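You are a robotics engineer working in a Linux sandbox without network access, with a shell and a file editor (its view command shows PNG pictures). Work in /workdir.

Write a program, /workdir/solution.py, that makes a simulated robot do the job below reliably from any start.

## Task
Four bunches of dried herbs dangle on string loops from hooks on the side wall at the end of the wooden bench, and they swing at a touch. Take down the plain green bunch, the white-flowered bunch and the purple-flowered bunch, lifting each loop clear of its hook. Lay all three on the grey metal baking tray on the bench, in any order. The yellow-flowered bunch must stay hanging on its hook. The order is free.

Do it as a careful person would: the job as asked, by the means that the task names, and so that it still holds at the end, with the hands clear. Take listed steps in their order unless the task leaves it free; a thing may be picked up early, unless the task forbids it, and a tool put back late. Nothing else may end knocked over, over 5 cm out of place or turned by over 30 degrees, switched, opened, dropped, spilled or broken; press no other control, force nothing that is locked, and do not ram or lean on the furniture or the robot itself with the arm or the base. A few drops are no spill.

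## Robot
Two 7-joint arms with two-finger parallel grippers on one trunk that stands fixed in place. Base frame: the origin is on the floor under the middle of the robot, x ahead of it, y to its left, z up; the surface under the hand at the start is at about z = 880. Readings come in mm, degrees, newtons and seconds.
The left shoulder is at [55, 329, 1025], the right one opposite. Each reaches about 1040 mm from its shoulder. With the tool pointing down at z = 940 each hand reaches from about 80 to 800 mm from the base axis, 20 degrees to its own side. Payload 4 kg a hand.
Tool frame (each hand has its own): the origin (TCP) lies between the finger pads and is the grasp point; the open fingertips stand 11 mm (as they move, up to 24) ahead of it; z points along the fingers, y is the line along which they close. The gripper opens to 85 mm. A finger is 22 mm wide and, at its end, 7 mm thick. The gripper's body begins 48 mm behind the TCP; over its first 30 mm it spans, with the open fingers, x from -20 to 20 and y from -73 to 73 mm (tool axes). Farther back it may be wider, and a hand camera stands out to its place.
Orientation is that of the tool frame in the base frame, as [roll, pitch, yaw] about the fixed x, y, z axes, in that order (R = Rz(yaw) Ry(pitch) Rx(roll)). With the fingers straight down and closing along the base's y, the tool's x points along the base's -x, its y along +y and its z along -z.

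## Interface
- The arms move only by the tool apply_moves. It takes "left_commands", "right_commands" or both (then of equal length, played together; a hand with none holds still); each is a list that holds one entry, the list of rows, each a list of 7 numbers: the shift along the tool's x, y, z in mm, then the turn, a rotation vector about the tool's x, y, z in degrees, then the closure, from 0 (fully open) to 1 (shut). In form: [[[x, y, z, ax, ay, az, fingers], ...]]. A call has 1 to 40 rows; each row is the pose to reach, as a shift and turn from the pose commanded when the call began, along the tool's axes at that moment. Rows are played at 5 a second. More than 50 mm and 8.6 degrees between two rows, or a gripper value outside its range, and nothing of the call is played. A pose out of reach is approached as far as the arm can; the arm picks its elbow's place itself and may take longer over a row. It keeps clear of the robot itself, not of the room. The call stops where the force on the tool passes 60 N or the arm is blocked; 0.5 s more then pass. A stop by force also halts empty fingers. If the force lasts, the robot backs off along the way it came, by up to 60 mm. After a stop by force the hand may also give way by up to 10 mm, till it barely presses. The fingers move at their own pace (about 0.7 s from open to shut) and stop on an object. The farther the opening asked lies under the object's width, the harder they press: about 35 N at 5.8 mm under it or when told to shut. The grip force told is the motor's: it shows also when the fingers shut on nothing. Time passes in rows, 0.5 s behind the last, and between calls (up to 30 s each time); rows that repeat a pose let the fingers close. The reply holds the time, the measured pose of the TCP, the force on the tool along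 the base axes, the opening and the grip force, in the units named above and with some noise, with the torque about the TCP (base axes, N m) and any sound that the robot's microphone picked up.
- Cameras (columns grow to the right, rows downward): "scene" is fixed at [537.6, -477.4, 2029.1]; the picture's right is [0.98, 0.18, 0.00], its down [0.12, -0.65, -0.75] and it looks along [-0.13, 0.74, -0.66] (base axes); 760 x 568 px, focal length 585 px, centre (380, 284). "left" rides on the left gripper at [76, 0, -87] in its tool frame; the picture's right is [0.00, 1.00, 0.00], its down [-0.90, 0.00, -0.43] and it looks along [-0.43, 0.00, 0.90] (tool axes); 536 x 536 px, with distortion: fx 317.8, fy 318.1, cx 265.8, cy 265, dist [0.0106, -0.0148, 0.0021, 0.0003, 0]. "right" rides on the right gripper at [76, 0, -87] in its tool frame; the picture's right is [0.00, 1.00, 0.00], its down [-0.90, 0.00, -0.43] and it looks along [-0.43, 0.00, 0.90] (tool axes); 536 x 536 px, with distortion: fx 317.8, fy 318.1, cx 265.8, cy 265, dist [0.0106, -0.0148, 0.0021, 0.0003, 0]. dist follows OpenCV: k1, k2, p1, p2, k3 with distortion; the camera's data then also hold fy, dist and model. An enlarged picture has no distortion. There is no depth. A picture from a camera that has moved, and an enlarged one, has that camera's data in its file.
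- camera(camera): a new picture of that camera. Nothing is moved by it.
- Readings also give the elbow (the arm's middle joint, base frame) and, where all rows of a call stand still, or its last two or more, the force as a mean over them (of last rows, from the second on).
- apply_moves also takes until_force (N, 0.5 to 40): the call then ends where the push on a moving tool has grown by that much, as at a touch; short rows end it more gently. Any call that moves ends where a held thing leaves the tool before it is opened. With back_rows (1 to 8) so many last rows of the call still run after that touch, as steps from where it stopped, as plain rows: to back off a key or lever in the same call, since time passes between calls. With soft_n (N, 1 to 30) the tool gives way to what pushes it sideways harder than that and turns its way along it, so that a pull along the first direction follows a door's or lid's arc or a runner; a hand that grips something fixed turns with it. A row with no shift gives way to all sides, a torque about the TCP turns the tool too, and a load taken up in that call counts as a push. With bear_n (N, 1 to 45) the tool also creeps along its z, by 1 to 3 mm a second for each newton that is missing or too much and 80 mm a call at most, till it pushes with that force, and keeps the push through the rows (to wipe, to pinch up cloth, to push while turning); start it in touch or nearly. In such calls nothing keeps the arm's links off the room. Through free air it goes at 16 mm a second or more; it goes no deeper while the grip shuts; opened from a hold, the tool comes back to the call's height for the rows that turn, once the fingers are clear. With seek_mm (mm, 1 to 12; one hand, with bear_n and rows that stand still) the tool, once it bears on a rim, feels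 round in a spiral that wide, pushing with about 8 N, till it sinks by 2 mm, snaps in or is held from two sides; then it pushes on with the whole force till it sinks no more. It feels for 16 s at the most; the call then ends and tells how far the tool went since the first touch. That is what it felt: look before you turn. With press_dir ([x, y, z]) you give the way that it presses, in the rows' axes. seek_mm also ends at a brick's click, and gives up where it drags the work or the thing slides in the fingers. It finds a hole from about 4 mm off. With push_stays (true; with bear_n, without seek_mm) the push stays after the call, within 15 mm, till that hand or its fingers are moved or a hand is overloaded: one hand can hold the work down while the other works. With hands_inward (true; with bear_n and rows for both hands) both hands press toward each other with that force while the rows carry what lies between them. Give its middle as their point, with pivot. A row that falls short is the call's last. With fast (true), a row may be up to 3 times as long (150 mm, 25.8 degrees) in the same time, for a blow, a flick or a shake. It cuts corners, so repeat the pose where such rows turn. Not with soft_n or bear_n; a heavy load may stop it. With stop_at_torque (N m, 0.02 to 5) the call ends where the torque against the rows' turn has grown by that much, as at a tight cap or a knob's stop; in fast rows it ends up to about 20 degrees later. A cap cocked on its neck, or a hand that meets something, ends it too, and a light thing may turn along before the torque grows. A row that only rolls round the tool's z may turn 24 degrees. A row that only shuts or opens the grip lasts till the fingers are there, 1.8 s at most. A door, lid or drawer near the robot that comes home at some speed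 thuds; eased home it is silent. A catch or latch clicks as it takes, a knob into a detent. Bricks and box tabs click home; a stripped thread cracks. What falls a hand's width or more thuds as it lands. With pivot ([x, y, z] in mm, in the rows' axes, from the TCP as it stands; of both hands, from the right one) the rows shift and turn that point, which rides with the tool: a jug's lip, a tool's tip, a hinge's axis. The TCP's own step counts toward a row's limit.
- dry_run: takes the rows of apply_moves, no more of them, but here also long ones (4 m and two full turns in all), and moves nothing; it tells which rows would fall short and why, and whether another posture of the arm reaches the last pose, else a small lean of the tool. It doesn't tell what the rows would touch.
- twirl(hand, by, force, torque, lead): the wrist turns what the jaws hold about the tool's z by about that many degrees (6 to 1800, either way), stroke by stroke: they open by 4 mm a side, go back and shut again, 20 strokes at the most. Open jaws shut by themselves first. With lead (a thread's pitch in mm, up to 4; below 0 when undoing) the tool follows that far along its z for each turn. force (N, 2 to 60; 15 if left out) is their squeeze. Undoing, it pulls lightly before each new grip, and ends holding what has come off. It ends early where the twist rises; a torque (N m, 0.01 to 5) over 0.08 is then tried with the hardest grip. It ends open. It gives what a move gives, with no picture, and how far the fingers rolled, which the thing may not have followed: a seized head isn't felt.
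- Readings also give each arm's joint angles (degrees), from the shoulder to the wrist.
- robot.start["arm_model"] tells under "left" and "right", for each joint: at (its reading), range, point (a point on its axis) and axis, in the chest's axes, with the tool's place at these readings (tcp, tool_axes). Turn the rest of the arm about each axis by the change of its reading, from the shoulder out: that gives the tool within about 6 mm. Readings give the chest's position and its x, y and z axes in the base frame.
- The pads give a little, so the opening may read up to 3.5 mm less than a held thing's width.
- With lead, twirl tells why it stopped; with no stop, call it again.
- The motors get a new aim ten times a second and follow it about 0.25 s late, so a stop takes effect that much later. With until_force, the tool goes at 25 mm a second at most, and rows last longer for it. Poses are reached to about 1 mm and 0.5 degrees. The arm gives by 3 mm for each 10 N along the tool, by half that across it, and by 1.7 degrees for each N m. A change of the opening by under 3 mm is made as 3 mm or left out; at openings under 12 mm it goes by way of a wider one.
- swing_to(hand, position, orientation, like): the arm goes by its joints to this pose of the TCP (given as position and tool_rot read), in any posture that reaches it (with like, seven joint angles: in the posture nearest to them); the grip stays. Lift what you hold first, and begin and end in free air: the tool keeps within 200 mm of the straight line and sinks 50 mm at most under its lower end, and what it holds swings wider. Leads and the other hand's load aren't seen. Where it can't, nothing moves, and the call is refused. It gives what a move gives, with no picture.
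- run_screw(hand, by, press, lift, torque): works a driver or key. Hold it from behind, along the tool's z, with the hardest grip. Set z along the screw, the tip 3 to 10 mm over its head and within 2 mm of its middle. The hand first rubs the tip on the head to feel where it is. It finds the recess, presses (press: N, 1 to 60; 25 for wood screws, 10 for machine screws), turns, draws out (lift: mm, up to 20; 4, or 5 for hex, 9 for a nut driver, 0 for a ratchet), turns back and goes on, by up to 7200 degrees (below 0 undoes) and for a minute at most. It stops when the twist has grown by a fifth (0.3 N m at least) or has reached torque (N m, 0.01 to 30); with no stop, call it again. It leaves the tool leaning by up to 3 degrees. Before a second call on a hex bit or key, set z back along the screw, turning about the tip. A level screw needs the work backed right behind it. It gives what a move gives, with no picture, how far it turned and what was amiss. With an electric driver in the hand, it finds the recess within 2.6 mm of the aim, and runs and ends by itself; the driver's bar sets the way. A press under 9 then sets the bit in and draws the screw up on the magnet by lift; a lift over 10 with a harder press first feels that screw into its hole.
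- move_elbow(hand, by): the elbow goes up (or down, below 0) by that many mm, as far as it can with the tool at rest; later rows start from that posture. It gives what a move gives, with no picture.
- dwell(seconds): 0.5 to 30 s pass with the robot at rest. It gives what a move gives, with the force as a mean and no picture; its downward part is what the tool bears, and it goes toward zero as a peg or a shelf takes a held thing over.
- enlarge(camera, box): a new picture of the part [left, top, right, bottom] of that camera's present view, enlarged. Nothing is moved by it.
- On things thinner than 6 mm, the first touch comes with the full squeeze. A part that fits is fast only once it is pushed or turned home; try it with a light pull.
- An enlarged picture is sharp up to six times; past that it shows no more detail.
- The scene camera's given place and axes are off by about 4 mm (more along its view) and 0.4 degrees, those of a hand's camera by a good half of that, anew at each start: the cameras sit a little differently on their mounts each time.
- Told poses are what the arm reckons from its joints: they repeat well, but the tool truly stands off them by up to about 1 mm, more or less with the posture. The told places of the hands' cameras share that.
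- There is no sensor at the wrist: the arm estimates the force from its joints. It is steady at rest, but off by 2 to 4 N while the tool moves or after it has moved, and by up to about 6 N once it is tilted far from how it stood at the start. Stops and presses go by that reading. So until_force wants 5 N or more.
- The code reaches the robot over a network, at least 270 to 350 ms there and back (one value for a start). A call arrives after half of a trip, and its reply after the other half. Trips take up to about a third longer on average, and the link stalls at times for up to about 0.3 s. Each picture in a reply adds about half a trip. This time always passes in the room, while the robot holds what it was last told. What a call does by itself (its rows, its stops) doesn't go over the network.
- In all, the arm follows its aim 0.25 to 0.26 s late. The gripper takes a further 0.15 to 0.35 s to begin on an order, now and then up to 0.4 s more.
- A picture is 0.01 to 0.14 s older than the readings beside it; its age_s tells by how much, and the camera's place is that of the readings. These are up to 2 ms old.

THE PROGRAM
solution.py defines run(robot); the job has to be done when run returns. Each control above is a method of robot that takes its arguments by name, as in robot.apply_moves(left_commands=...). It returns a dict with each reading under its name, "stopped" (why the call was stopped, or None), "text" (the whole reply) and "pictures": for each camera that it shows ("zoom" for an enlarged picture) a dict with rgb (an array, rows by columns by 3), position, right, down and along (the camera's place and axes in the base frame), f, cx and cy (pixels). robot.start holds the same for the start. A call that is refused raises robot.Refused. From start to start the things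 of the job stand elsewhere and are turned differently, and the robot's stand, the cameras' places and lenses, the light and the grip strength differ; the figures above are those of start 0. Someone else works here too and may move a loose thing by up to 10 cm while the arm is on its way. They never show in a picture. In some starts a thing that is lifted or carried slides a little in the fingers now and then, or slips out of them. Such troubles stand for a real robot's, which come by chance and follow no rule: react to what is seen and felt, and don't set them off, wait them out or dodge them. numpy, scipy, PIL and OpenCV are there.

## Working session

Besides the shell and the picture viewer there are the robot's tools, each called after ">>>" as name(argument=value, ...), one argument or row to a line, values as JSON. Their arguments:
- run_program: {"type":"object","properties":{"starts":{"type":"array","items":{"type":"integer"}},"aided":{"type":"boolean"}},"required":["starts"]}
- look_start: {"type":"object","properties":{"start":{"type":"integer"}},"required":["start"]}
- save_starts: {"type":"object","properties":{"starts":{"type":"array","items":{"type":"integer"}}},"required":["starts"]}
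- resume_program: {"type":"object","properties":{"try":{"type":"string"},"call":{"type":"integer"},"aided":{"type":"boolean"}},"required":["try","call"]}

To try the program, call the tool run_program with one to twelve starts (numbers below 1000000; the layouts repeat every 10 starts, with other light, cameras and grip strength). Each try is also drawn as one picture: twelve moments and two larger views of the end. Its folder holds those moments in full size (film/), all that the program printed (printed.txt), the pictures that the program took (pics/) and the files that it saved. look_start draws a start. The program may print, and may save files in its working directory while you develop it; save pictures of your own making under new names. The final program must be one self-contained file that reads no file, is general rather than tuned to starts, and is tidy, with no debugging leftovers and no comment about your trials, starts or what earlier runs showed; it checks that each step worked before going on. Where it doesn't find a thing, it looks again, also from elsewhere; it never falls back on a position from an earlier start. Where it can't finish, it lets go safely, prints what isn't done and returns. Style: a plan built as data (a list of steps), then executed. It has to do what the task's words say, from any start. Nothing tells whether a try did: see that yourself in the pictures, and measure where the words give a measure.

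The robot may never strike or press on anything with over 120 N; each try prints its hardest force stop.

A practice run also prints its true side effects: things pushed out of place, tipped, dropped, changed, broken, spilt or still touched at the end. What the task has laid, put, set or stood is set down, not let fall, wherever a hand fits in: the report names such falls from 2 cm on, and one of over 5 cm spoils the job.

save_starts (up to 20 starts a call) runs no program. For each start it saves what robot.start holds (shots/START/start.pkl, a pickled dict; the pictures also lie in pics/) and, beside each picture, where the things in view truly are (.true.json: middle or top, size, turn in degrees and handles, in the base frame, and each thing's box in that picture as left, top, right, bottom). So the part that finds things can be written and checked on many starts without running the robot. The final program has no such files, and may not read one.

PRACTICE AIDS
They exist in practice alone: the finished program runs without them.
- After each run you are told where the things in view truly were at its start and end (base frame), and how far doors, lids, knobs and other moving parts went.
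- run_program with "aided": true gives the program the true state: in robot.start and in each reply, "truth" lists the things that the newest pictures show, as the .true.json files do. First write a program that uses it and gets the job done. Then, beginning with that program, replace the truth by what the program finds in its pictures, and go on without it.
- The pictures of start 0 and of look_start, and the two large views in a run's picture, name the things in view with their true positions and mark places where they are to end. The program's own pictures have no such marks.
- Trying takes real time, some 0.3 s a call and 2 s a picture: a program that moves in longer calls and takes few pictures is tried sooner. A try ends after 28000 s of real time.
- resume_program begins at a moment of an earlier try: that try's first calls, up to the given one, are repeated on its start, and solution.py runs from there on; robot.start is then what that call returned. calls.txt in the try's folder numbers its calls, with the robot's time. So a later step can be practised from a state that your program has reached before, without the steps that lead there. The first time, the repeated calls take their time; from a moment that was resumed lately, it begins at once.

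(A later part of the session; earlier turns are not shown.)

```bash
cd /workdir && python3 -c "
import pickle,json
for s in range(20):
    d=pickle.load(open(f'shots/{s}/start.pkl','rb'))
    t=json.load(open(f'shots/{s}/pics/000_scene.true.json'))
    p=d['pictures']['scene']
    print(s,d['left_position'],d['left_tool_rot'],d['right_position'],d['chest position'],p['position'],p['along'],p['f'])
    things=t if isinstance(t,list) else t.get('things',t)
    for o in things:
        if 'bunch' in str(o.get('name')) or 'tray' in str(o.get('name')): print('    ',o)
"
```

```text
0 [163.8, 655.7, 1129.8] [180.0, 0.0, -180.0] [374.0, -335.5, 1129.4] [-0.0, 0.1, 1024.8] [ 537.6 -477.4 2029.1] [-0.1311  0.7371 -0.663 ] 585.0
     {'name': 'dried mint bunch', 'centre': [190.0, 780.0, 1295.0], 'size': [84.0, 84.0, 309.0], 'yaw': 0.0, 'tilt': 0, 'foot_top_z': [1141.0, 1450.0], 'handles': [[190.0, 780.0, 1367.0]], 'box': [319, 101, 348, 210]}
     {'name': 'baking tray', 'centre': [453.0, 290.0, 889.0], 'size': [340.0, 260.0, 18.0], 'yaw': -83.0, 'tilt': 0, 'foot_top_z': [880.0, 898.0], 'box': [338, 373, 462, 507]}
     {'name': 'dried yarrow bunch', 'centre': [320.0, 780.0, 1295.0], 'size': [84.0, 84.0, 309.0], 'yaw': 0.0, 'tilt': 0, 'foot_top_z': [1141.0, 1450.0], 'handles': [[320.0, 780.0, 1367.0]], 'box': [367, 105, 395, 221]}
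     {'name': 'dried oregano bunch', 'centre': [450.0, 780.0, 1295.0], 'size': [84.0, 84.0, 309.0], 'yaw': 0.0, 'tilt': 0, 'foot_top_z': [1141.0, 1450.0], 'handles': [[450.0, 780.0, 1367.0]], 'box': [416, 109, 447, 228]}
     {'name': 'dried tansy bunch', 'centre': [580.0, 780.0, 1295.0], 'size': [84.0, 84.0, 309.0], 'yaw': 0.0, 'tilt': 0, 'foot_top_z': [1141.0, 1450.0], 'handles': [[580.0, 780.0, 1367.0]], 'box': [467, 114, 502, 229]}
1 [373.5, 334.9, 1129.4] [180.0, 0.0, 179.9] [374.1, -335.1, 1129.2] [0.0, -0.1, 1024.8] [ 697.5 -433.5 1992.7] [-0.2566  0.7136 -0.6519] 605.2
     {'name': 'dried mint bunch', 'centre': [190.0, 680.0, 1295.0], 'size': [84.0, 84.0, 309.0], 'yaw': 0.0, 'tilt': 0, 'foot_top_z': [1141.0, 1450.0], 'handles': [[190.0, 680.0, 1367.0]], 'box': [320, 103, 342, 224]}
     {'name': 'baking tray', 'centre': [361.0, 325.0, 889.0], 'size': [340.0, 260.0, 18.0], 'yaw': 98.0, 'tilt': 0, 'foot_top_z': [880.0, 898.0], 'box': [271, 353, 417, 493]}
     {'name': 'dried yarrow bunch', 'centre': [320.0, 680.0, 1295.0], 'size': [84.0, 84.0, 309.0], 'yaw': 0.0, 'tilt': 0, 'foot_top_z': [1141.0, 1450.0], 'handles': [[320.0, 680.0, 1367.0]], 'box': [370, 112, 402, 239]}
     {'name': 'dried oregano bunch', 'centre': [450.0, 680.0, 1295.0], 'size': [84.0, 84.0, 309.0], 'yaw': 0.0, 'tilt': 0, 'foot_top_z': [1141.0, 1450.0], 'handles': [[450.0, 680.0, 1367.0]], 'box': [421, 121, 457, 253]}
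     {'name': 'dried tansy bunch', 'centre': [580.0, 680.0, 1295.0], 'size': [84.0, 84.0, 309.0], 'yaw': 0.0, 'tilt': 0, 'foot_top_z': [1141.0, 1450.0], 'handles': [[580.0, 680.0, 1367.0]], 'box': [478, 131, 519, 261]}
2 [373.7, 335.3, 1129.4] [-180.0, 0.1, 180.0] [373.9, -334.8, 1129.1] [-0.0, -0.2, 1024.8] [-405.   301.6 2063.6] [ 0.6339  0.2482 -0.7325] 704.6
     {'name': 'dried mint bunch', 'centre': [140.0, 780.0, 1295.0], 'size': [84.0, 84.0, 309.0], 'yaw': 0.0, 'tilt': 0, 'foot_top_z': [1141.0, 1450.0], 'handles': [[140.0, 780.0, 1367.0]], 'box': [186, 221, 247, 375]}
     {'name': 'baking tray', 'centre': [320.0, 349.0, 889.0], 'size': [340.0, 260.0, 18.0], 'yaw': 2.0, 'tilt': 0, 'foot_top_z': [880.0, 898.0], 'box': [406, 355, 579, 542]}
     {'name': 'dried yarrow bunch', 'centre': [270.0, 780.0, 1295.0], 'size': [84.0, 84.0, 309.0], 'yaw': 0.0, 'tilt': 0, 'foot_top_z': [1141.0, 1450.0], 'handles': [[270.0, 780.0, 1367.0]], 'box': [236, 164, 284, 314]}
     {'name': 'dried oregano bunch', 'centre': [400.0, 780.0, 1295.0], 'size': [84.0, 84.0, 309.0], 'yaw': 0.0, 'tilt': 0, 'foot_top_z': [1141.0, 1450.0], 'handles': [[400.0, 780.0, 1367.0]], 'box': [276, 115, 319, 264]}
     {'name': 'dried tansy bunch', 'centre': [530.0, 780.0, 1295.0], 'size': [84.0, 84.0, 309.0], 'yaw': 0.0, 'tilt': 0, 'foot_top_z': [1141.0, 1450.0], 'handles': [[530.0, 780.0, 1367.0]], 'box': [307, 74, 345, 221]}
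3 [373.7, 335.7, 1129.4] [179.9, 0.0, 179.9] [374.0, -335.4, 1129.5] [-0.0, -0.0, 1024.8] [ 576.7 -435.5 2036.2] [-0.1618  0.6733 -0.7214] 523.1
     {'name': 'dried mint bunch', 'centre': [190.0, 680.0, 1295.0], 'size': [84.0, 84.0, 309.0], 'yaw': 0.0, 'tilt': 0, 'foot_top_z': [1141.0, 1450.0], 'handles': [[190.0, 680.0, 1367.0]], 'box': [323, 95, 347, 185]}
     {'name': 'baking tray', 'centre': [410.0, 219.0, 889.0], 'size': [340.0, 260.0, 18.0], 'yaw': 61.0, 'tilt': 0, 'foot_top_z': [880.0, 898.0], 'box': [293, 338, 456, 486]}
     {'name': 'dried yarrow bunch', 'centre': [320.0, 680.0, 1295.0], 'size': [84.0, 84.0, 309.0], 'yaw': 0.0, 'tilt': 0, 'foot_top_z': [1141.0, 1450.0], 'handles': [[320.0, 680.0, 1367.0]], 'box': [374, 101, 397, 203]}
     {'name': 'dried oregano bunch', 'centre': [450.0, 680.0, 1295.0], 'size': [84.0, 84.0, 309.0], 'yaw': 0.0, 'tilt': 0, 'foot_top_z': [1141.0, 1450.0], 'handles': [[450.0, 680.0, 1367.0]], 'box': [416, 107, 447, 221]}
     {'name': 'dried tansy bunch', 'centre': [580.0, 680.0, 1295.0], 'size': [84.0, 84.0, 309.0], 'yaw': 0.0, 'tilt': 0, 'foot_top_z': [1141.0, 1450.0], 'handles': [[580.0, 680.0, 1367.0]], 'box': [466, 113, 503, 225]}
4 [374.3, 335.0, 1129.5] [-180.0, 0.2, 179.9] [374.0, -335.2, 1129.2] [-0.0, -0.0, 1024.7] [-589.8  -27.9 1748.1] [ 0.7416  0.4881 -0.4603] 699.8
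     {'name': 'dried mint bunch', 'centre': [140.0, 680.0, 1295.0], 'size': [84.0, 84.0, 309.0], 'yaw': 0.0, 'tilt': 0, 'foot_top_z': [1141.0, 1450.0], 'handles': [[140.0, 680.0, 1367.0]], 'box': [246, 149, 292, 336]}
     {'name': 'baking tray', 'centre': [296.0, 510.0, 889.0], 'size': [340.0, 260.0, 18.0], 'yaw': 88.0, 'tilt': 0, 'foot_top_z': [880.0, 898.0], 'box': [294, 373, 513, 497]}
     {'name': 'dried yarrow bunch', 'centre': [270.0, 680.0, 1295.0], 'size': [84.0, 84.0, 309.0], 'yaw': 0.0, 'tilt': 0, 'foot_top_z': [1141.0, 1450.0], 'handles': [[270.0, 680.0, 1367.0]], 'box': [298, 130, 339, 303]}
     {'name': 'dried oregano bunch', 'centre': [400.0, 680.0, 1295.0], 'size': [84.0, 84.0, 309.0], 'yaw': 0.0, 'tilt': 0, 'foot_top_z': [1141.0, 1450.0], 'handles': [[400.0, 680.0, 1367.0]], 'box': [341, 114, 381, 274]}
     {'name': 'dried tansy bunch', 'centre': [530.0, 680.0, 1295.0], 'size': [84.0, 84.0, 309.0], 'yaw': 0.0, 'tilt': 0, 'foot_top_z': [1141.0, 1450.0], 'handles': [[530.0, 680.0, 1367.0]], 'box': [378, 100, 414, 248]}
5 [164.0, 655.6, 1129.7] [-180.0, 0.0, 180.0] [373.8, -335.2, 1129.2] [-0.0, -0.0, 1024.7] [ 693.3 -478.5 1986.1] [-0.2129  0.7534 -0.6221] 639.4
     {'name': 'dried mint bunch', 'centre': [240.0, 730.0, 1295.0], 'size': [84.0, 84.0, 309.0], 'yaw': 0.0, 'tilt': 0, 'foot_top_z': [1141.0, 1450.0], 'handles': [[240.0, 730.0, 1367.0]], 'box': [317, 108, 351, 232]}
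     {'name': 'baking tray', 'centre': [423.0, 364.0, 889.0], 'size': [340.0, 260.0, 18.0], 'yaw': 88.0, 'tilt': 0, 'foot_top_z': [880.0, 898.0], 'box': [279, 365, 441, 514]}
     {'name': 'dried yarrow bunch', 'centre': [370.0, 730.0, 1295.0], 'size': [84.0, 84.0, 309.0], 'yaw': 0.0, 'tilt': 0, 'foot_top_z': [1141.0, 1450.0], 'handles': [[370.0, 730.0, 1367.0]], 'box': [370, 114, 403, 244]}
     {'name': 'dried oregano bunch', 'centre': [500.0, 730.0, 1295.0], 'size': [84.0, 84.0, 309.0], 'yaw': 0.0, 'tilt': 0, 'foot_top_z': [1141.0, 1450.0], 'handles': [[500.0, 730.0, 1367.0]], 'box': [424, 121, 460, 255]}
     {'name': 'dried tansy bunch', 'centre': [630.0, 730.0, 1295.0], 'size': [84.0, 84.0, 309.0], 'yaw': 0.0, 'tilt': 0, 'foot_top_z': [1141.0, 1450.0], 'handles': [[630.0, 730.0, 1367.0]], 'box': [482, 128, 521, 260]}
6 [163.7, 655.4, 1129.7] [180.0, 0.0, -180.0] [374.0, -334.9, 1129.4] [-0.0, 0.1, 1024.9] [ 685.  -556.4 1917.1] [-0.2246  0.7103 -0.6671] 445.1
     {'name': 'dried mint bunch', 'centre': [240.0, 780.0, 1295.0], 'size': [84.0, 84.0, 309.0], 'yaw': 0.0, 'tilt': 0, 'foot_top_z': [1141.0, 1450.0], 'handles': [[240.0, 780.0, 1367.0]], 'box': [363, 91, 386, 182]}
     {'name': 'baking tray', 'centre': [382.0, 330.0, 889.0], 'size': [340.0, 260.0, 18.0], 'yaw': -90.0, 'tilt': 0, 'foot_top_z': [880.0, 898.0], 'box': [314, 286, 425, 381]}
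     {'name': 'dried yarrow bunch', 'centre': [370.0, 780.0, 1295.0], 'size': [84.0, 84.0, 309.0], 'yaw': 0.0, 'tilt': 0, 'foot_top_z': [1141.0, 1450.0], 'handles': [[370.0, 780.0, 1367.0]], 'box': [399, 95, 421, 190]}
     {'name': 'dried oregano bunch', 'centre': [500.0, 780.0, 1295.0], 'size': [84.0, 84.0, 309.0], 'yaw': 0.0, 'tilt': 0, 'foot_top_z': [1141.0, 1450.0], 'handles': [[500.0, 780.0, 1367.0]], 'box': [436, 100, 462, 197]}
     {'name': 'dried tansy bunch', 'centre': [630.0, 780.0, 1295.0], 'size': [84.0, 84.0, 309.0], 'yaw': 0.0, 'tilt': 0, 'foot_top_z': [1141.0, 1450.0], 'handles': [[630.0, 780.0, 1367.0]], 'box': [475, 105, 507, 199]}
7 [373.7, 335.0, 1129.6] [-179.9, 0.1, 179.9] [373.6, -335.4, 1129.5] [-0.2, 0.1, 1025.0] [-865.8 -130.7 1941.8] [ 0.7666  0.4255 -0.4808] 780.3
     {'name': 'dried mint bunch', 'centre': [140.0, 680.0, 1295.0], 'size': [84.0, 84.0, 309.0], 'yaw': 0.0, 'tilt': 0, 'foot_top_z': [1141.0, 1450.0], 'handles': [[140.0, 680.0, 1367.0]], 'box': [243, 180, 283, 337]}
     {'name': 'baking tray', 'centre': [328.0, 467.0, 889.0], 'size': [340.0, 260.0, 18.0], 'yaw': -84.0, 'tilt': 0, 'foot_top_z': [880.0, 898.0], 'box': [311, 365, 498, 472]}
     {'name': 'dried yarrow bunch', 'centre': [270.0, 680.0, 1295.0], 'size': [84.0, 84.0, 309.0], 'yaw': 0.0, 'tilt': 0, 'foot_top_z': [1141.0, 1450.0], 'handles': [[270.0, 680.0, 1367.0]], 'box': [285, 158, 320, 305]}
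     {'name': 'dried oregano bunch', 'centre': [400.0, 680.0, 1295.0], 'size': [84.0, 84.0, 309.0], 'yaw': 0.0, 'tilt': 0, 'foot_top_z': [1141.0, 1450.0], 'handles': [[400.0, 680.0, 1367.0]], 'box': [318, 138, 354, 276]}
     {'name': 'dried tansy bunch', 'centre': [530.0, 680.0, 1295.0], 'size': [84.0, 84.0, 309.0], 'yaw': 0.0, 'tilt': 0, 'foot_top_z': [1141.0, 1450.0], 'handles': [[530.0, 680.0, 1367.0]], 'box': [349, 121, 381, 252]}
8 [374.0, 335.4, 1129.5] [-180.0, 0.1, 180.0] [373.8, -335.2, 1129.6] [-0.2, -0.1, 1024.7] [-336.6  210.8 2056. ] [ 0.6029  0.2995 -0.7394] 653.0
     {'name': 'dried mint bunch', 'centre': [190.0, 730.0, 1295.0], 'size': [84.0, 84.0, 309.0], 'yaw': 0.0, 'tilt': 0, 'foot_top_z': [1141.0, 1450.0], 'handles': [[190.0, 730.0, 1367.0]], 'box': [210, 205, 266, 348]}
     {'name': 'baking tray', 'centre': [362.0, 333.0, 889.0], 'size': [340.0, 260.0, 18.0], 'yaw': 89.0, 'tilt': 0, 'foot_top_z': [880.0, 898.0], 'box': [379, 345, 560, 508]}
     {'name': 'dried yarrow bunch', 'centre': [320.0, 730.0, 1295.0], 'size': [84.0, 84.0, 309.0], 'yaw': 0.0, 'tilt': 0, 'foot_top_z': [1141.0, 1450.0], 'handles': [[320.0, 730.0, 1367.0]], 'box': [260, 155, 304, 295]}
     {'name': 'dried oregano bunch', 'centre': [450.0, 730.0, 1295.0], 'size': [84.0, 84.0, 309.0], 'yaw': 0.0, 'tilt': 0, 'foot_top_z': [1141.0, 1450.0], 'handles': [[450.0, 730.0, 1367.0]], 'box': [300, 112, 339, 250]}
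     {'name': 'dried tansy bunch', 'centre': [580.0, 730.0, 1295.0], 'size': [84.0, 84.0, 309.0], 'yaw': 0.0, 'tilt': 0, 'foot_top_z': [1141.0, 1450.0], 'handles': [[580.0, 730.0, 1367.0]], 'box': [332, 75, 367, 212]}
9 [163.9, 655.7, 1129.2] [-179.9, 0.1, -180.0] [373.7, -334.9, 1129.3] [0.1, -0.1, 1024.7] [ 645.4 -394.3 2067. ] [-0.2074  0.6914 -0.6921] 583.2
     {'name': 'dried mint bunch', 'centre': [190.0, 780.0, 1295.0], 'size': [84.0, 84.0, 309.0], 'yaw': 0.0, 'tilt': 0, 'foot_top_z': [1141.0, 1450.0], 'handles': [[190.0, 780.0, 1367.0]], 'box': [330, 97, 360, 206]}
     {'name': 'baking tray', 'centre': [365.0, 303.0, 889.0], 'size': [340.0, 260.0, 18.0], 'yaw': -92.0, 'tilt': 0, 'foot_top_z': [880.0, 898.0], 'box': [272, 357, 424, 506]}
     {'name': 'dried yarrow bunch', 'centre': [320.0, 780.0, 1295.0], 'size': [84.0, 84.0, 309.0], 'yaw': 0.0, 'tilt': 0, 'foot_top_z': [1141.0, 1450.0], 'handles': [[320.0, 780.0, 1367.0]], 'box': [378, 105, 407, 220]}
     {'name': 'dried oregano bunch', 'centre': [450.0, 780.0, 1295.0], 'size': [84.0, 84.0, 309.0], 'yaw': 0.0, 'tilt': 0, 'foot_top_z': [1141.0, 1450.0], 'handles': [[450.0, 780.0, 1367.0]], 'box': [426, 113, 459, 232]}
     {'name': 'dried tansy bunch', 'centre': [580.0, 780.0, 1295.0], 'size': [84.0, 84.0, 309.0], 'yaw': 0.0, 'tilt': 0, 'foot_top_z': [1141.0, 1450.0], 'handles': [[580.0, 780.0, 1367.0]], 'box': [478, 121, 517, 238]}
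10 [164.1, 655.5, 1129.6] [180.0, 0.0, -180.0] [373.7, -335.6, 1129.6] [-0.0, -0.3, 1024.8] [ 547.9 -393.2 2094.4] [-0.137   0.6866 -0.714 ] 574.8
     {'name': 'dried mint bunch', 'centre': [190.0, 780.0, 1295.0], 'size': [84.0, 84.0, 309.0], 'yaw': 0.0, 'tilt': 0, 'foot_top_z': [1141.0, 1450.0], 'handles': [[190.0, 780.0, 1367.0]], 'box': [319, 92, 349, 199]}
     {'name': 'baking tray', 'centre': [453.0, 290.0, 889.0], 'size': [340.0, 260.0, 18.0], 'yaw': -83.0, 'tilt': 0, 'foot_top_z': [880.0, 898.0], 'box': [333, 362, 453, 500]}
     {'name': 'dried yarrow bunch', 'centre': [320.0, 780.0, 1295.0], 'size': [84.0, 84.0, 309.0], 'yaw': 0.0, 'tilt': 0, 'foot_top_z': [1141.0, 1450.0], 'handles': [[320.0, 780.0, 1367.0]], 'box': [367, 97, 396, 211]}
     {'name': 'dried oregano bunch', 'centre': [450.0, 780.0, 1295.0], 'size': [84.0, 84.0, 309.0], 'yaw': 0.0, 'tilt': 0, 'foot_top_z': [1141.0, 1450.0], 'handles': [[450.0, 780.0, 1367.0]], 'box': [416, 103, 448, 220]}
     {'name': 'dried tansy bunch', 'centre': [580.0, 780.0, 1295.0], 'size': [84.0, 84.0, 309.0], 'yaw': 0.0, 'tilt': 0, 'foot_top_z': [1141.0, 1450.0], 'handles': [[580.0, 780.0, 1367.0]], 'box': [468, 109, 505, 223]}
11 [373.0, 335.2, 1129.3] [180.0, -0.1, -180.0] [373.4, -335.6, 1129.4] [0.1, 0.1, 1024.8] [ 485.3 -439.1 2053.9] [-0.1103  0.7124 -0.693 ] 623.4
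     {'name': 'dried mint bunch', 'centre': [190.0, 680.0, 1295.0], 'size': [84.0, 84.0, 309.0], 'yaw': 0.0, 'tilt': 0, 'foot_top_z': [1141.0, 1450.0], 'handles': [[190.0, 680.0, 1367.0]], 'box': [309, 106, 343, 219]}
     {'name': 'baking tray', 'centre': [361.0, 325.0, 889.0], 'size': [340.0, 260.0, 18.0], 'yaw': 98.0, 'tilt': 0, 'foot_top_z': [880.0, 898.0], 'box': [311, 362, 440, 497]}
     {'name': 'dried yarrow bunch', 'centre': [320.0, 680.0, 1295.0], 'size': [84.0, 84.0, 309.0], 'yaw': 0.0, 'tilt': 0, 'foot_top_z': [1141.0, 1450.0], 'handles': [[320.0, 680.0, 1367.0]], 'box': [370, 111, 396, 202]}
     {'name': 'dried oregano bunch', 'centre': [450.0, 680.0, 1295.0], 'size': [84.0, 84.0, 309.0], 'yaw': 0.0, 'tilt': 0, 'foot_top_z': [1141.0, 1450.0], 'handles': [[450.0, 680.0, 1367.0]], 'box': [421, 116, 457, 246]}
     {'name': 'dried tansy bunch', 'centre': [580.0, 680.0, 1295.0], 'size': [84.0, 84.0, 309.0], 'yaw': 0.0, 'tilt': 0, 'foot_top_z': [1141.0, 1450.0], 'handles': [[580.0, 680.0, 1367.0]], 'box': [480, 121, 522, 248]}
12 [61.7, 673.9, 1129.8] [179.8, -0.1, -180.0] [373.9, -335.3, 1129.3] [-0.0, -0.1, 1024.7] [-618.6   -9.7 2314.1] [ 0.6671  0.2136 -0.7137] 714.1
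     {'name': 'dried mint bunch', 'centre': [140.0, 780.0, 1295.0], 'size': [84.0, 84.0, 309.0], 'yaw': 0.0, 'tilt': 0, 'foot_top_z': [1141.0, 1450.0], 'handles': [[140.0, 780.0, 1367.0]], 'box': [94, 239, 125, 347]}
     {'name': 'baking tray', 'centre': [320.0, 349.0, 889.0], 'size': [340.0, 260.0, 18.0], 'yaw': 2.0, 'tilt': 0, 'foot_top_z': [880.0, 898.0], 'box': [286, 339, 426, 474]}
     {'name': 'dried yarrow bunch', 'centre': [270.0, 780.0, 1295.0], 'size': [84.0, 84.0, 309.0], 'yaw': 0.0, 'tilt': 0, 'foot_top_z': [1141.0, 1450.0], 'handles': [[270.0, 780.0, 1367.0]], 'box': [132, 196, 179, 279]}
     {'name': 'dried oregano bunch', 'centre': [400.0, 780.0, 1295.0], 'size': [84.0, 84.0, 309.0], 'yaw': 0.0, 'tilt': 0, 'foot_top_z': [1141.0, 1450.0], 'handles': [[400.0, 780.0, 1367.0]], 'box': [166, 159, 212, 271]}
     {'name': 'dried tansy bunch', 'centre': [530.0, 780.0, 1295.0], 'size': [84.0, 84.0, 309.0], 'yaw': 0.0, 'tilt': 0, 'foot_top_z': [1141.0, 1450.0], 'handles': [[530.0, 780.0, 1367.0]], 'box': [197, 125, 235, 236]}
13 [373.7, 335.3, 1129.8] [-180.0, 0.1, 180.0] [373.9, -335.1, 1129.4] [-0.1, 0.2, 1024.8] [ 591.  -424.5 2040.3] [-0.1705  0.6664 -0.7258] 520.7
     {'name': 'dried mint bunch', 'centre': [190.0, 680.0, 1295.0], 'size': [84.0, 84.0, 309.0], 'yaw': 0.0, 'tilt': 0, 'foot_top_z': [1141.0, 1450.0], 'handles': [[190.0, 680.0, 1367.0]], 'box': [326, 97, 350, 186]}
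     {'name': 'baking tray', 'centre': [410.0, 219.0, 889.0], 'size': [340.0, 260.0, 18.0], 'yaw': 61.0, 'tilt': 0, 'foot_top_z': [880.0, 898.0], 'box': [294, 340, 457, 488]}
     {'name': 'dried yarrow bunch', 'centre': [320.0, 680.0, 1295.0], 'size': [84.0, 84.0, 309.0], 'yaw': 0.0, 'tilt': 0, 'foot_top_z': [1141.0, 1450.0], 'handles': [[320.0, 680.0, 1367.0]], 'box': [377, 103, 400, 209]}
     {'name': 'dried oregano bunch', 'centre': [450.0, 680.0, 1295.0], 'size': [84.0, 84.0, 309.0], 'yaw': 0.0, 'tilt': 0, 'foot_top_z': [1141.0, 1450.0], 'handles': [[450.0, 680.0, 1367.0]], 'box': [419, 109, 450, 223]}
     {'name': 'dried tansy bunch', 'centre': [580.0, 680.0, 1295.0], 'size': [84.0, 84.0, 309.0], 'yaw': 0.0, 'tilt': 0, 'foot_top_z': [1141.0, 1450.0], 'handles': [[580.0, 680.0, 1367.0]], 'box': [469, 116, 506, 227]}
14 [373.9, 335.5, 1129.8] [-180.0, 0.1, -180.0] [374.3, -335.3, 1129.6] [0.1, 0.1, 1024.7] [-383.2  159.4 2027. ] [ 0.637   0.3819 -0.6696] 780.3
     {'name': 'dried mint bunch', 'centre': [140.0, 680.0, 1295.0], 'size': [84.0, 84.0, 309.0], 'yaw': 0.0, 'tilt': 0, 'foot_top_z': [1141.0, 1450.0], 'handles': [[140.0, 680.0, 1367.0]], 'box': [218, 238, 277, 419]}
     {'name': 'baking tray', 'centre': [296.0, 510.0, 889.0], 'size': [340.0, 260.0, 18.0], 'yaw': 88.0, 'tilt': 0, 'foot_top_z': [880.0, 898.0], 'box': [285, 389, 522, 568]}
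     {'name': 'dried yarrow bunch', 'centre': [270.0, 680.0, 1295.0], 'size': [84.0, 84.0, 309.0], 'yaw': 0.0, 'tilt': 0, 'foot_top_z': [1141.0, 1450.0], 'handles': [[270.0, 680.0, 1367.0]], 'box': [281, 184, 328, 358]}
     {'name': 'dried oregano bunch', 'centre': [400.0, 680.0, 1295.0], 'size': [84.0, 84.0, 309.0], 'yaw': 0.0, 'tilt': 0, 'foot_top_z': [1141.0, 1450.0], 'handles': [[400.0, 680.0, 1367.0]], 'box': [328, 138, 375, 306]}
     {'name': 'dried tansy bunch', 'centre': [530.0, 680.0, 1295.0], 'size': [84.0, 84.0, 309.0], 'yaw': 0.0, 'tilt': 0, 'foot_top_z': [1141.0, 1450.0], 'handles': [[530.0, 680.0, 1367.0]], 'box': [369, 98, 412, 262]}
15 [163.5, 656.1, 1129.8] [179.9, 0.0, -179.9] [374.0, -335.3, 1129.5] [0.0, 0.1, 1025.0] [-425.8  156.  1925.5] [ 0.7247  0.3078 -0.6165] 668.2
     {'name': 'dried mint bunch', 'centre': [240.0, 730.0, 1295.0], 'size': [84.0, 84.0, 309.0], 'yaw': 0.0, 'tilt': 0, 'foot_top_z': [1141.0, 1450.0], 'handles': [[240.0, 730.0, 1367.0]], 'box': [189, 189, 205, 212]}
     {'name': 'baking tray', 'centre': [423.0, 364.0, 889.0], 'size': [340.0, 260.0, 18.0], 'yaw': 88.0, 'tilt': 0, 'foot_top_z': [880.0, 898.0], 'box': [386, 366, 551, 510]}
     {'name': 'dried yarrow bunch', 'centre': [370.0, 730.0, 1295.0], 'size': [84.0, 84.0, 309.0], 'yaw': 0.0, 'tilt': 0, 'foot_top_z': [1141.0, 1450.0], 'handles': [[370.0, 730.0, 1367.0]], 'box': [238, 151, 277, 307]}
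     {'name': 'dried oregano bunch', 'centre': [500.0, 730.0, 1295.0], 'size': [84.0, 84.0, 309.0], 'yaw': 0.0, 'tilt': 0, 'foot_top_z': [1141.0, 1450.0], 'handles': [[500.0, 730.0, 1367.0]], 'box': [277, 119, 316, 262]}
     {'name': 'dried tansy bunch', 'centre': [630.0, 730.0, 1295.0], 'size': [84.0, 84.0, 309.0], 'yaw': 0.0, 'tilt': 0, 'foot_top_z': [1141.0, 1450.0], 'handles': [[630.0, 730.0, 1367.0]], 'box': [307, 92, 343, 233]}
16 [373.7, 335.2, 1129.6] [-180.0, 0.1, -180.0] [373.9, -335.4, 1129.4] [0.2, -0.0, 1024.7] [ 625.3 -590.8 1899.2] [-0.1605  0.7342 -0.6597] 440.6
     {'name': 'dried mint bunch', 'centre': [240.0, 780.0, 1295.0], 'size': [84.0, 84.0, 309.0], 'yaw': 0.0, 'tilt': 0, 'foot_top_z': [1141.0, 1450.0], 'handles': [[240.0, 780.0, 1367.0]], 'box': [349, 89, 362, 179]}
     {'name': 'baking tray', 'centre': [382.0, 330.0, 889.0], 'size': [340.0, 260.0, 18.0], 'yaw': -90.0, 'tilt': 0, 'foot_top_z': [880.0, 898.0], 'box': [312, 283, 416, 373]}
     {'name': 'dried yarrow bunch', 'centre': [370.0, 780.0, 1295.0], 'size': [84.0, 84.0, 309.0], 'yaw': 0.0, 'tilt': 0, 'foot_top_z': [1141.0, 1450.0], 'handles': [[370.0, 780.0, 1367.0]], 'box': [383, 93, 405, 186]}
     {'name': 'dried oregano bunch', 'centre': [500.0, 780.0, 1295.0], 'size': [84.0, 84.0, 309.0], 'yaw': 0.0, 'tilt': 0, 'foot_top_z': [1141.0, 1450.0], 'handles': [[500.0, 780.0, 1367.0]], 'box': [420, 96, 444, 192]}
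     {'name': 'dried tansy bunch', 'centre': [630.0, 780.0, 1295.0], 'size': [84.0, 84.0, 309.0], 'yaw': 0.0, 'tilt': 0, 'foot_top_z': [1141.0, 1450.0], 'handles': [[630.0, 780.0, 1367.0]], 'box': [459, 99, 487, 191]}
17 [373.7, 334.8, 1129.4] [-179.9, 0.1, 179.9] [373.7, -335.4, 1129.4] [-0.1, 0.0, 1024.9] [-623.1   93.3 1729.3] [ 0.8077  0.3766 -0.4536] 694.3
     {'name': 'dried mint bunch', 'centre': [140.0, 680.0, 1295.0], 'size': [84.0, 84.0, 309.0], 'yaw': 0.0, 'tilt': 0, 'foot_top_z': [1141.0, 1450.0], 'handles': [[140.0, 680.0, 1367.0]], 'box': [217, 155, 266, 352]}
     {'name': 'baking tray', 'centre': [328.0, 467.0, 889.0], 'size': [340.0, 260.0, 18.0], 'yaw': -84.0, 'tilt': 0, 'foot_top_z': [880.0, 898.0], 'box': [302, 380, 508, 504]}
     {'name': 'dried yarrow bunch', 'centre': [270.0, 680.0, 1295.0], 'size': [84.0, 84.0, 309.0], 'yaw': 0.0, 'tilt': 0, 'foot_top_z': [1141.0, 1450.0], 'handles': [[270.0, 680.0, 1367.0]], 'box': [266, 133, 308, 312]}
     {'name': 'dried oregano bunch', 'centre': [400.0, 680.0, 1295.0], 'size': [84.0, 84.0, 309.0], 'yaw': 0.0, 'tilt': 0, 'foot_top_z': [1141.0, 1450.0], 'handles': [[400.0, 680.0, 1367.0]], 'box': [303, 114, 344, 278]}
     {'name': 'dried tansy bunch', 'centre': [530.0, 680.0, 1295.0], 'size': [84.0, 84.0, 309.0], 'yaw': 0.0, 'tilt': 0, 'foot_top_z': [1141.0, 1450.0], 'handles': [[530.0, 680.0, 1367.0]], 'box': [337, 99, 373, 251]}
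18 [374.0, 335.2, 1129.9] [-180.0, 0.1, 180.0] [374.0, -335.7, 1129.5] [-0.0, -0.1, 1024.8] [ 585.2 -490.5 1996.8] [-0.1704  0.7546 -0.6336] 628.8
     {'name': 'dried mint bunch', 'centre': [190.0, 730.0, 1295.0], 'size': [84.0, 84.0, 309.0], 'yaw': 0.0, 'tilt': 0, 'foot_top_z': [1141.0, 1450.0], 'handles': [[190.0, 730.0, 1367.0]], 'box': [315, 100, 343, 204]}
     {'name': 'baking tray', 'centre': [362.0, 333.0, 889.0], 'size': [340.0, 260.0, 18.0], 'yaw': 89.0, 'tilt': 0, 'foot_top_z': [880.0, 898.0], 'box': [279, 362, 434, 509]}
     {'name': 'dried yarrow bunch', 'centre': [320.0, 730.0, 1295.0], 'size': [84.0, 84.0, 309.0], 'yaw': 0.0, 'tilt': 0, 'foot_top_z': [1141.0, 1450.0], 'handles': [[320.0, 730.0, 1367.0]], 'box': [373, 106, 401, 228]}
     {'name': 'dried oregano bunch', 'centre': [450.0, 730.0, 1295.0], 'size': [84.0, 84.0, 309.0], 'yaw': 0.0, 'tilt': 0, 'foot_top_z': [1141.0, 1450.0], 'handles': [[450.0, 730.0, 1367.0]], 'box': [422, 112, 457, 243]}
     {'name': 'dried tansy bunch', 'centre': [580.0, 730.0, 1295.0], 'size': [84.0, 84.0, 309.0], 'yaw': 0.0, 'tilt': 0, 'foot_top_z': [1141.0, 1450.0], 'handles': [[580.0, 730.0, 1367.0]], 'box': [479, 118, 519, 247]}
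19 [373.7, 335.2, 1129.7] [180.0, 0.1, 179.9] [374.2, -335.2, 1129.0] [-0.2, -0.2, 1024.8] [ 603.5 -449.3 2037. ] [-0.1729  0.7254 -0.6662] 592.8
     {'name': 'dried mint bunch', 'centre': [190.0, 780.0, 1295.0], 'size': [84.0, 84.0, 309.0], 'yaw': 0.0, 'tilt': 0, 'foot_top_z': [1141.0, 1450.0], 'handles': [[190.0, 780.0, 1367.0]], 'box': [319, 93, 350, 201]}
     {'name': 'baking tray', 'centre': [365.0, 303.0, 889.0], 'size': [340.0, 260.0, 18.0], 'yaw': -92.0, 'tilt': 0, 'foot_top_z': [880.0, 898.0], 'box': [276, 357, 425, 503]}
     {'name': 'dried yarrow bunch', 'centre': [320.0, 780.0, 1295.0], 'size': [84.0, 84.0, 309.0], 'yaw': 0.0, 'tilt': 0, 'foot_top_z': [1141.0, 1450.0], 'handles': [[320.0, 780.0, 1367.0]], 'box': [369, 98, 398, 217]}
     {'name': 'dried oregano bunch', 'centre': [450.0, 780.0, 1295.0], 'size': [84.0, 84.0, 309.0], 'yaw': 0.0, 'tilt': 0, 'foot_top_z': [1141.0, 1450.0], 'handles': [[450.0, 780.0, 1367.0]], 'box': [418, 104, 450, 226]}
     {'name': 'dried tansy bunch', 'centre': [580.0, 780.0, 1295.0], 'size': [84.0, 84.0, 309.0], 'yaw': 0.0, 'tilt': 0, 'foot_top_z': [1141.0, 1450.0], 'handles': [[580.0, 780.0, 1367.0]], 'box': [471, 110, 507, 229]}
```

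```bash
cd /workdir && mkdir -p dev && python3 -c "
import pickle,numpy as np
from PIL import Image
for g in range(5):
    ims=[pickle.load(open(f'shots/{s}/start.pkl','rb'))['pictures']['scene']['rgb'] for s in range(g*4,g*4+4)]
    Image.fromarray(np.vstack([np.hstack(ims[:2]),np.hstack(ims[2:])])).save(f'dev/m{g}.png')
"
```

```text
(no output)
```

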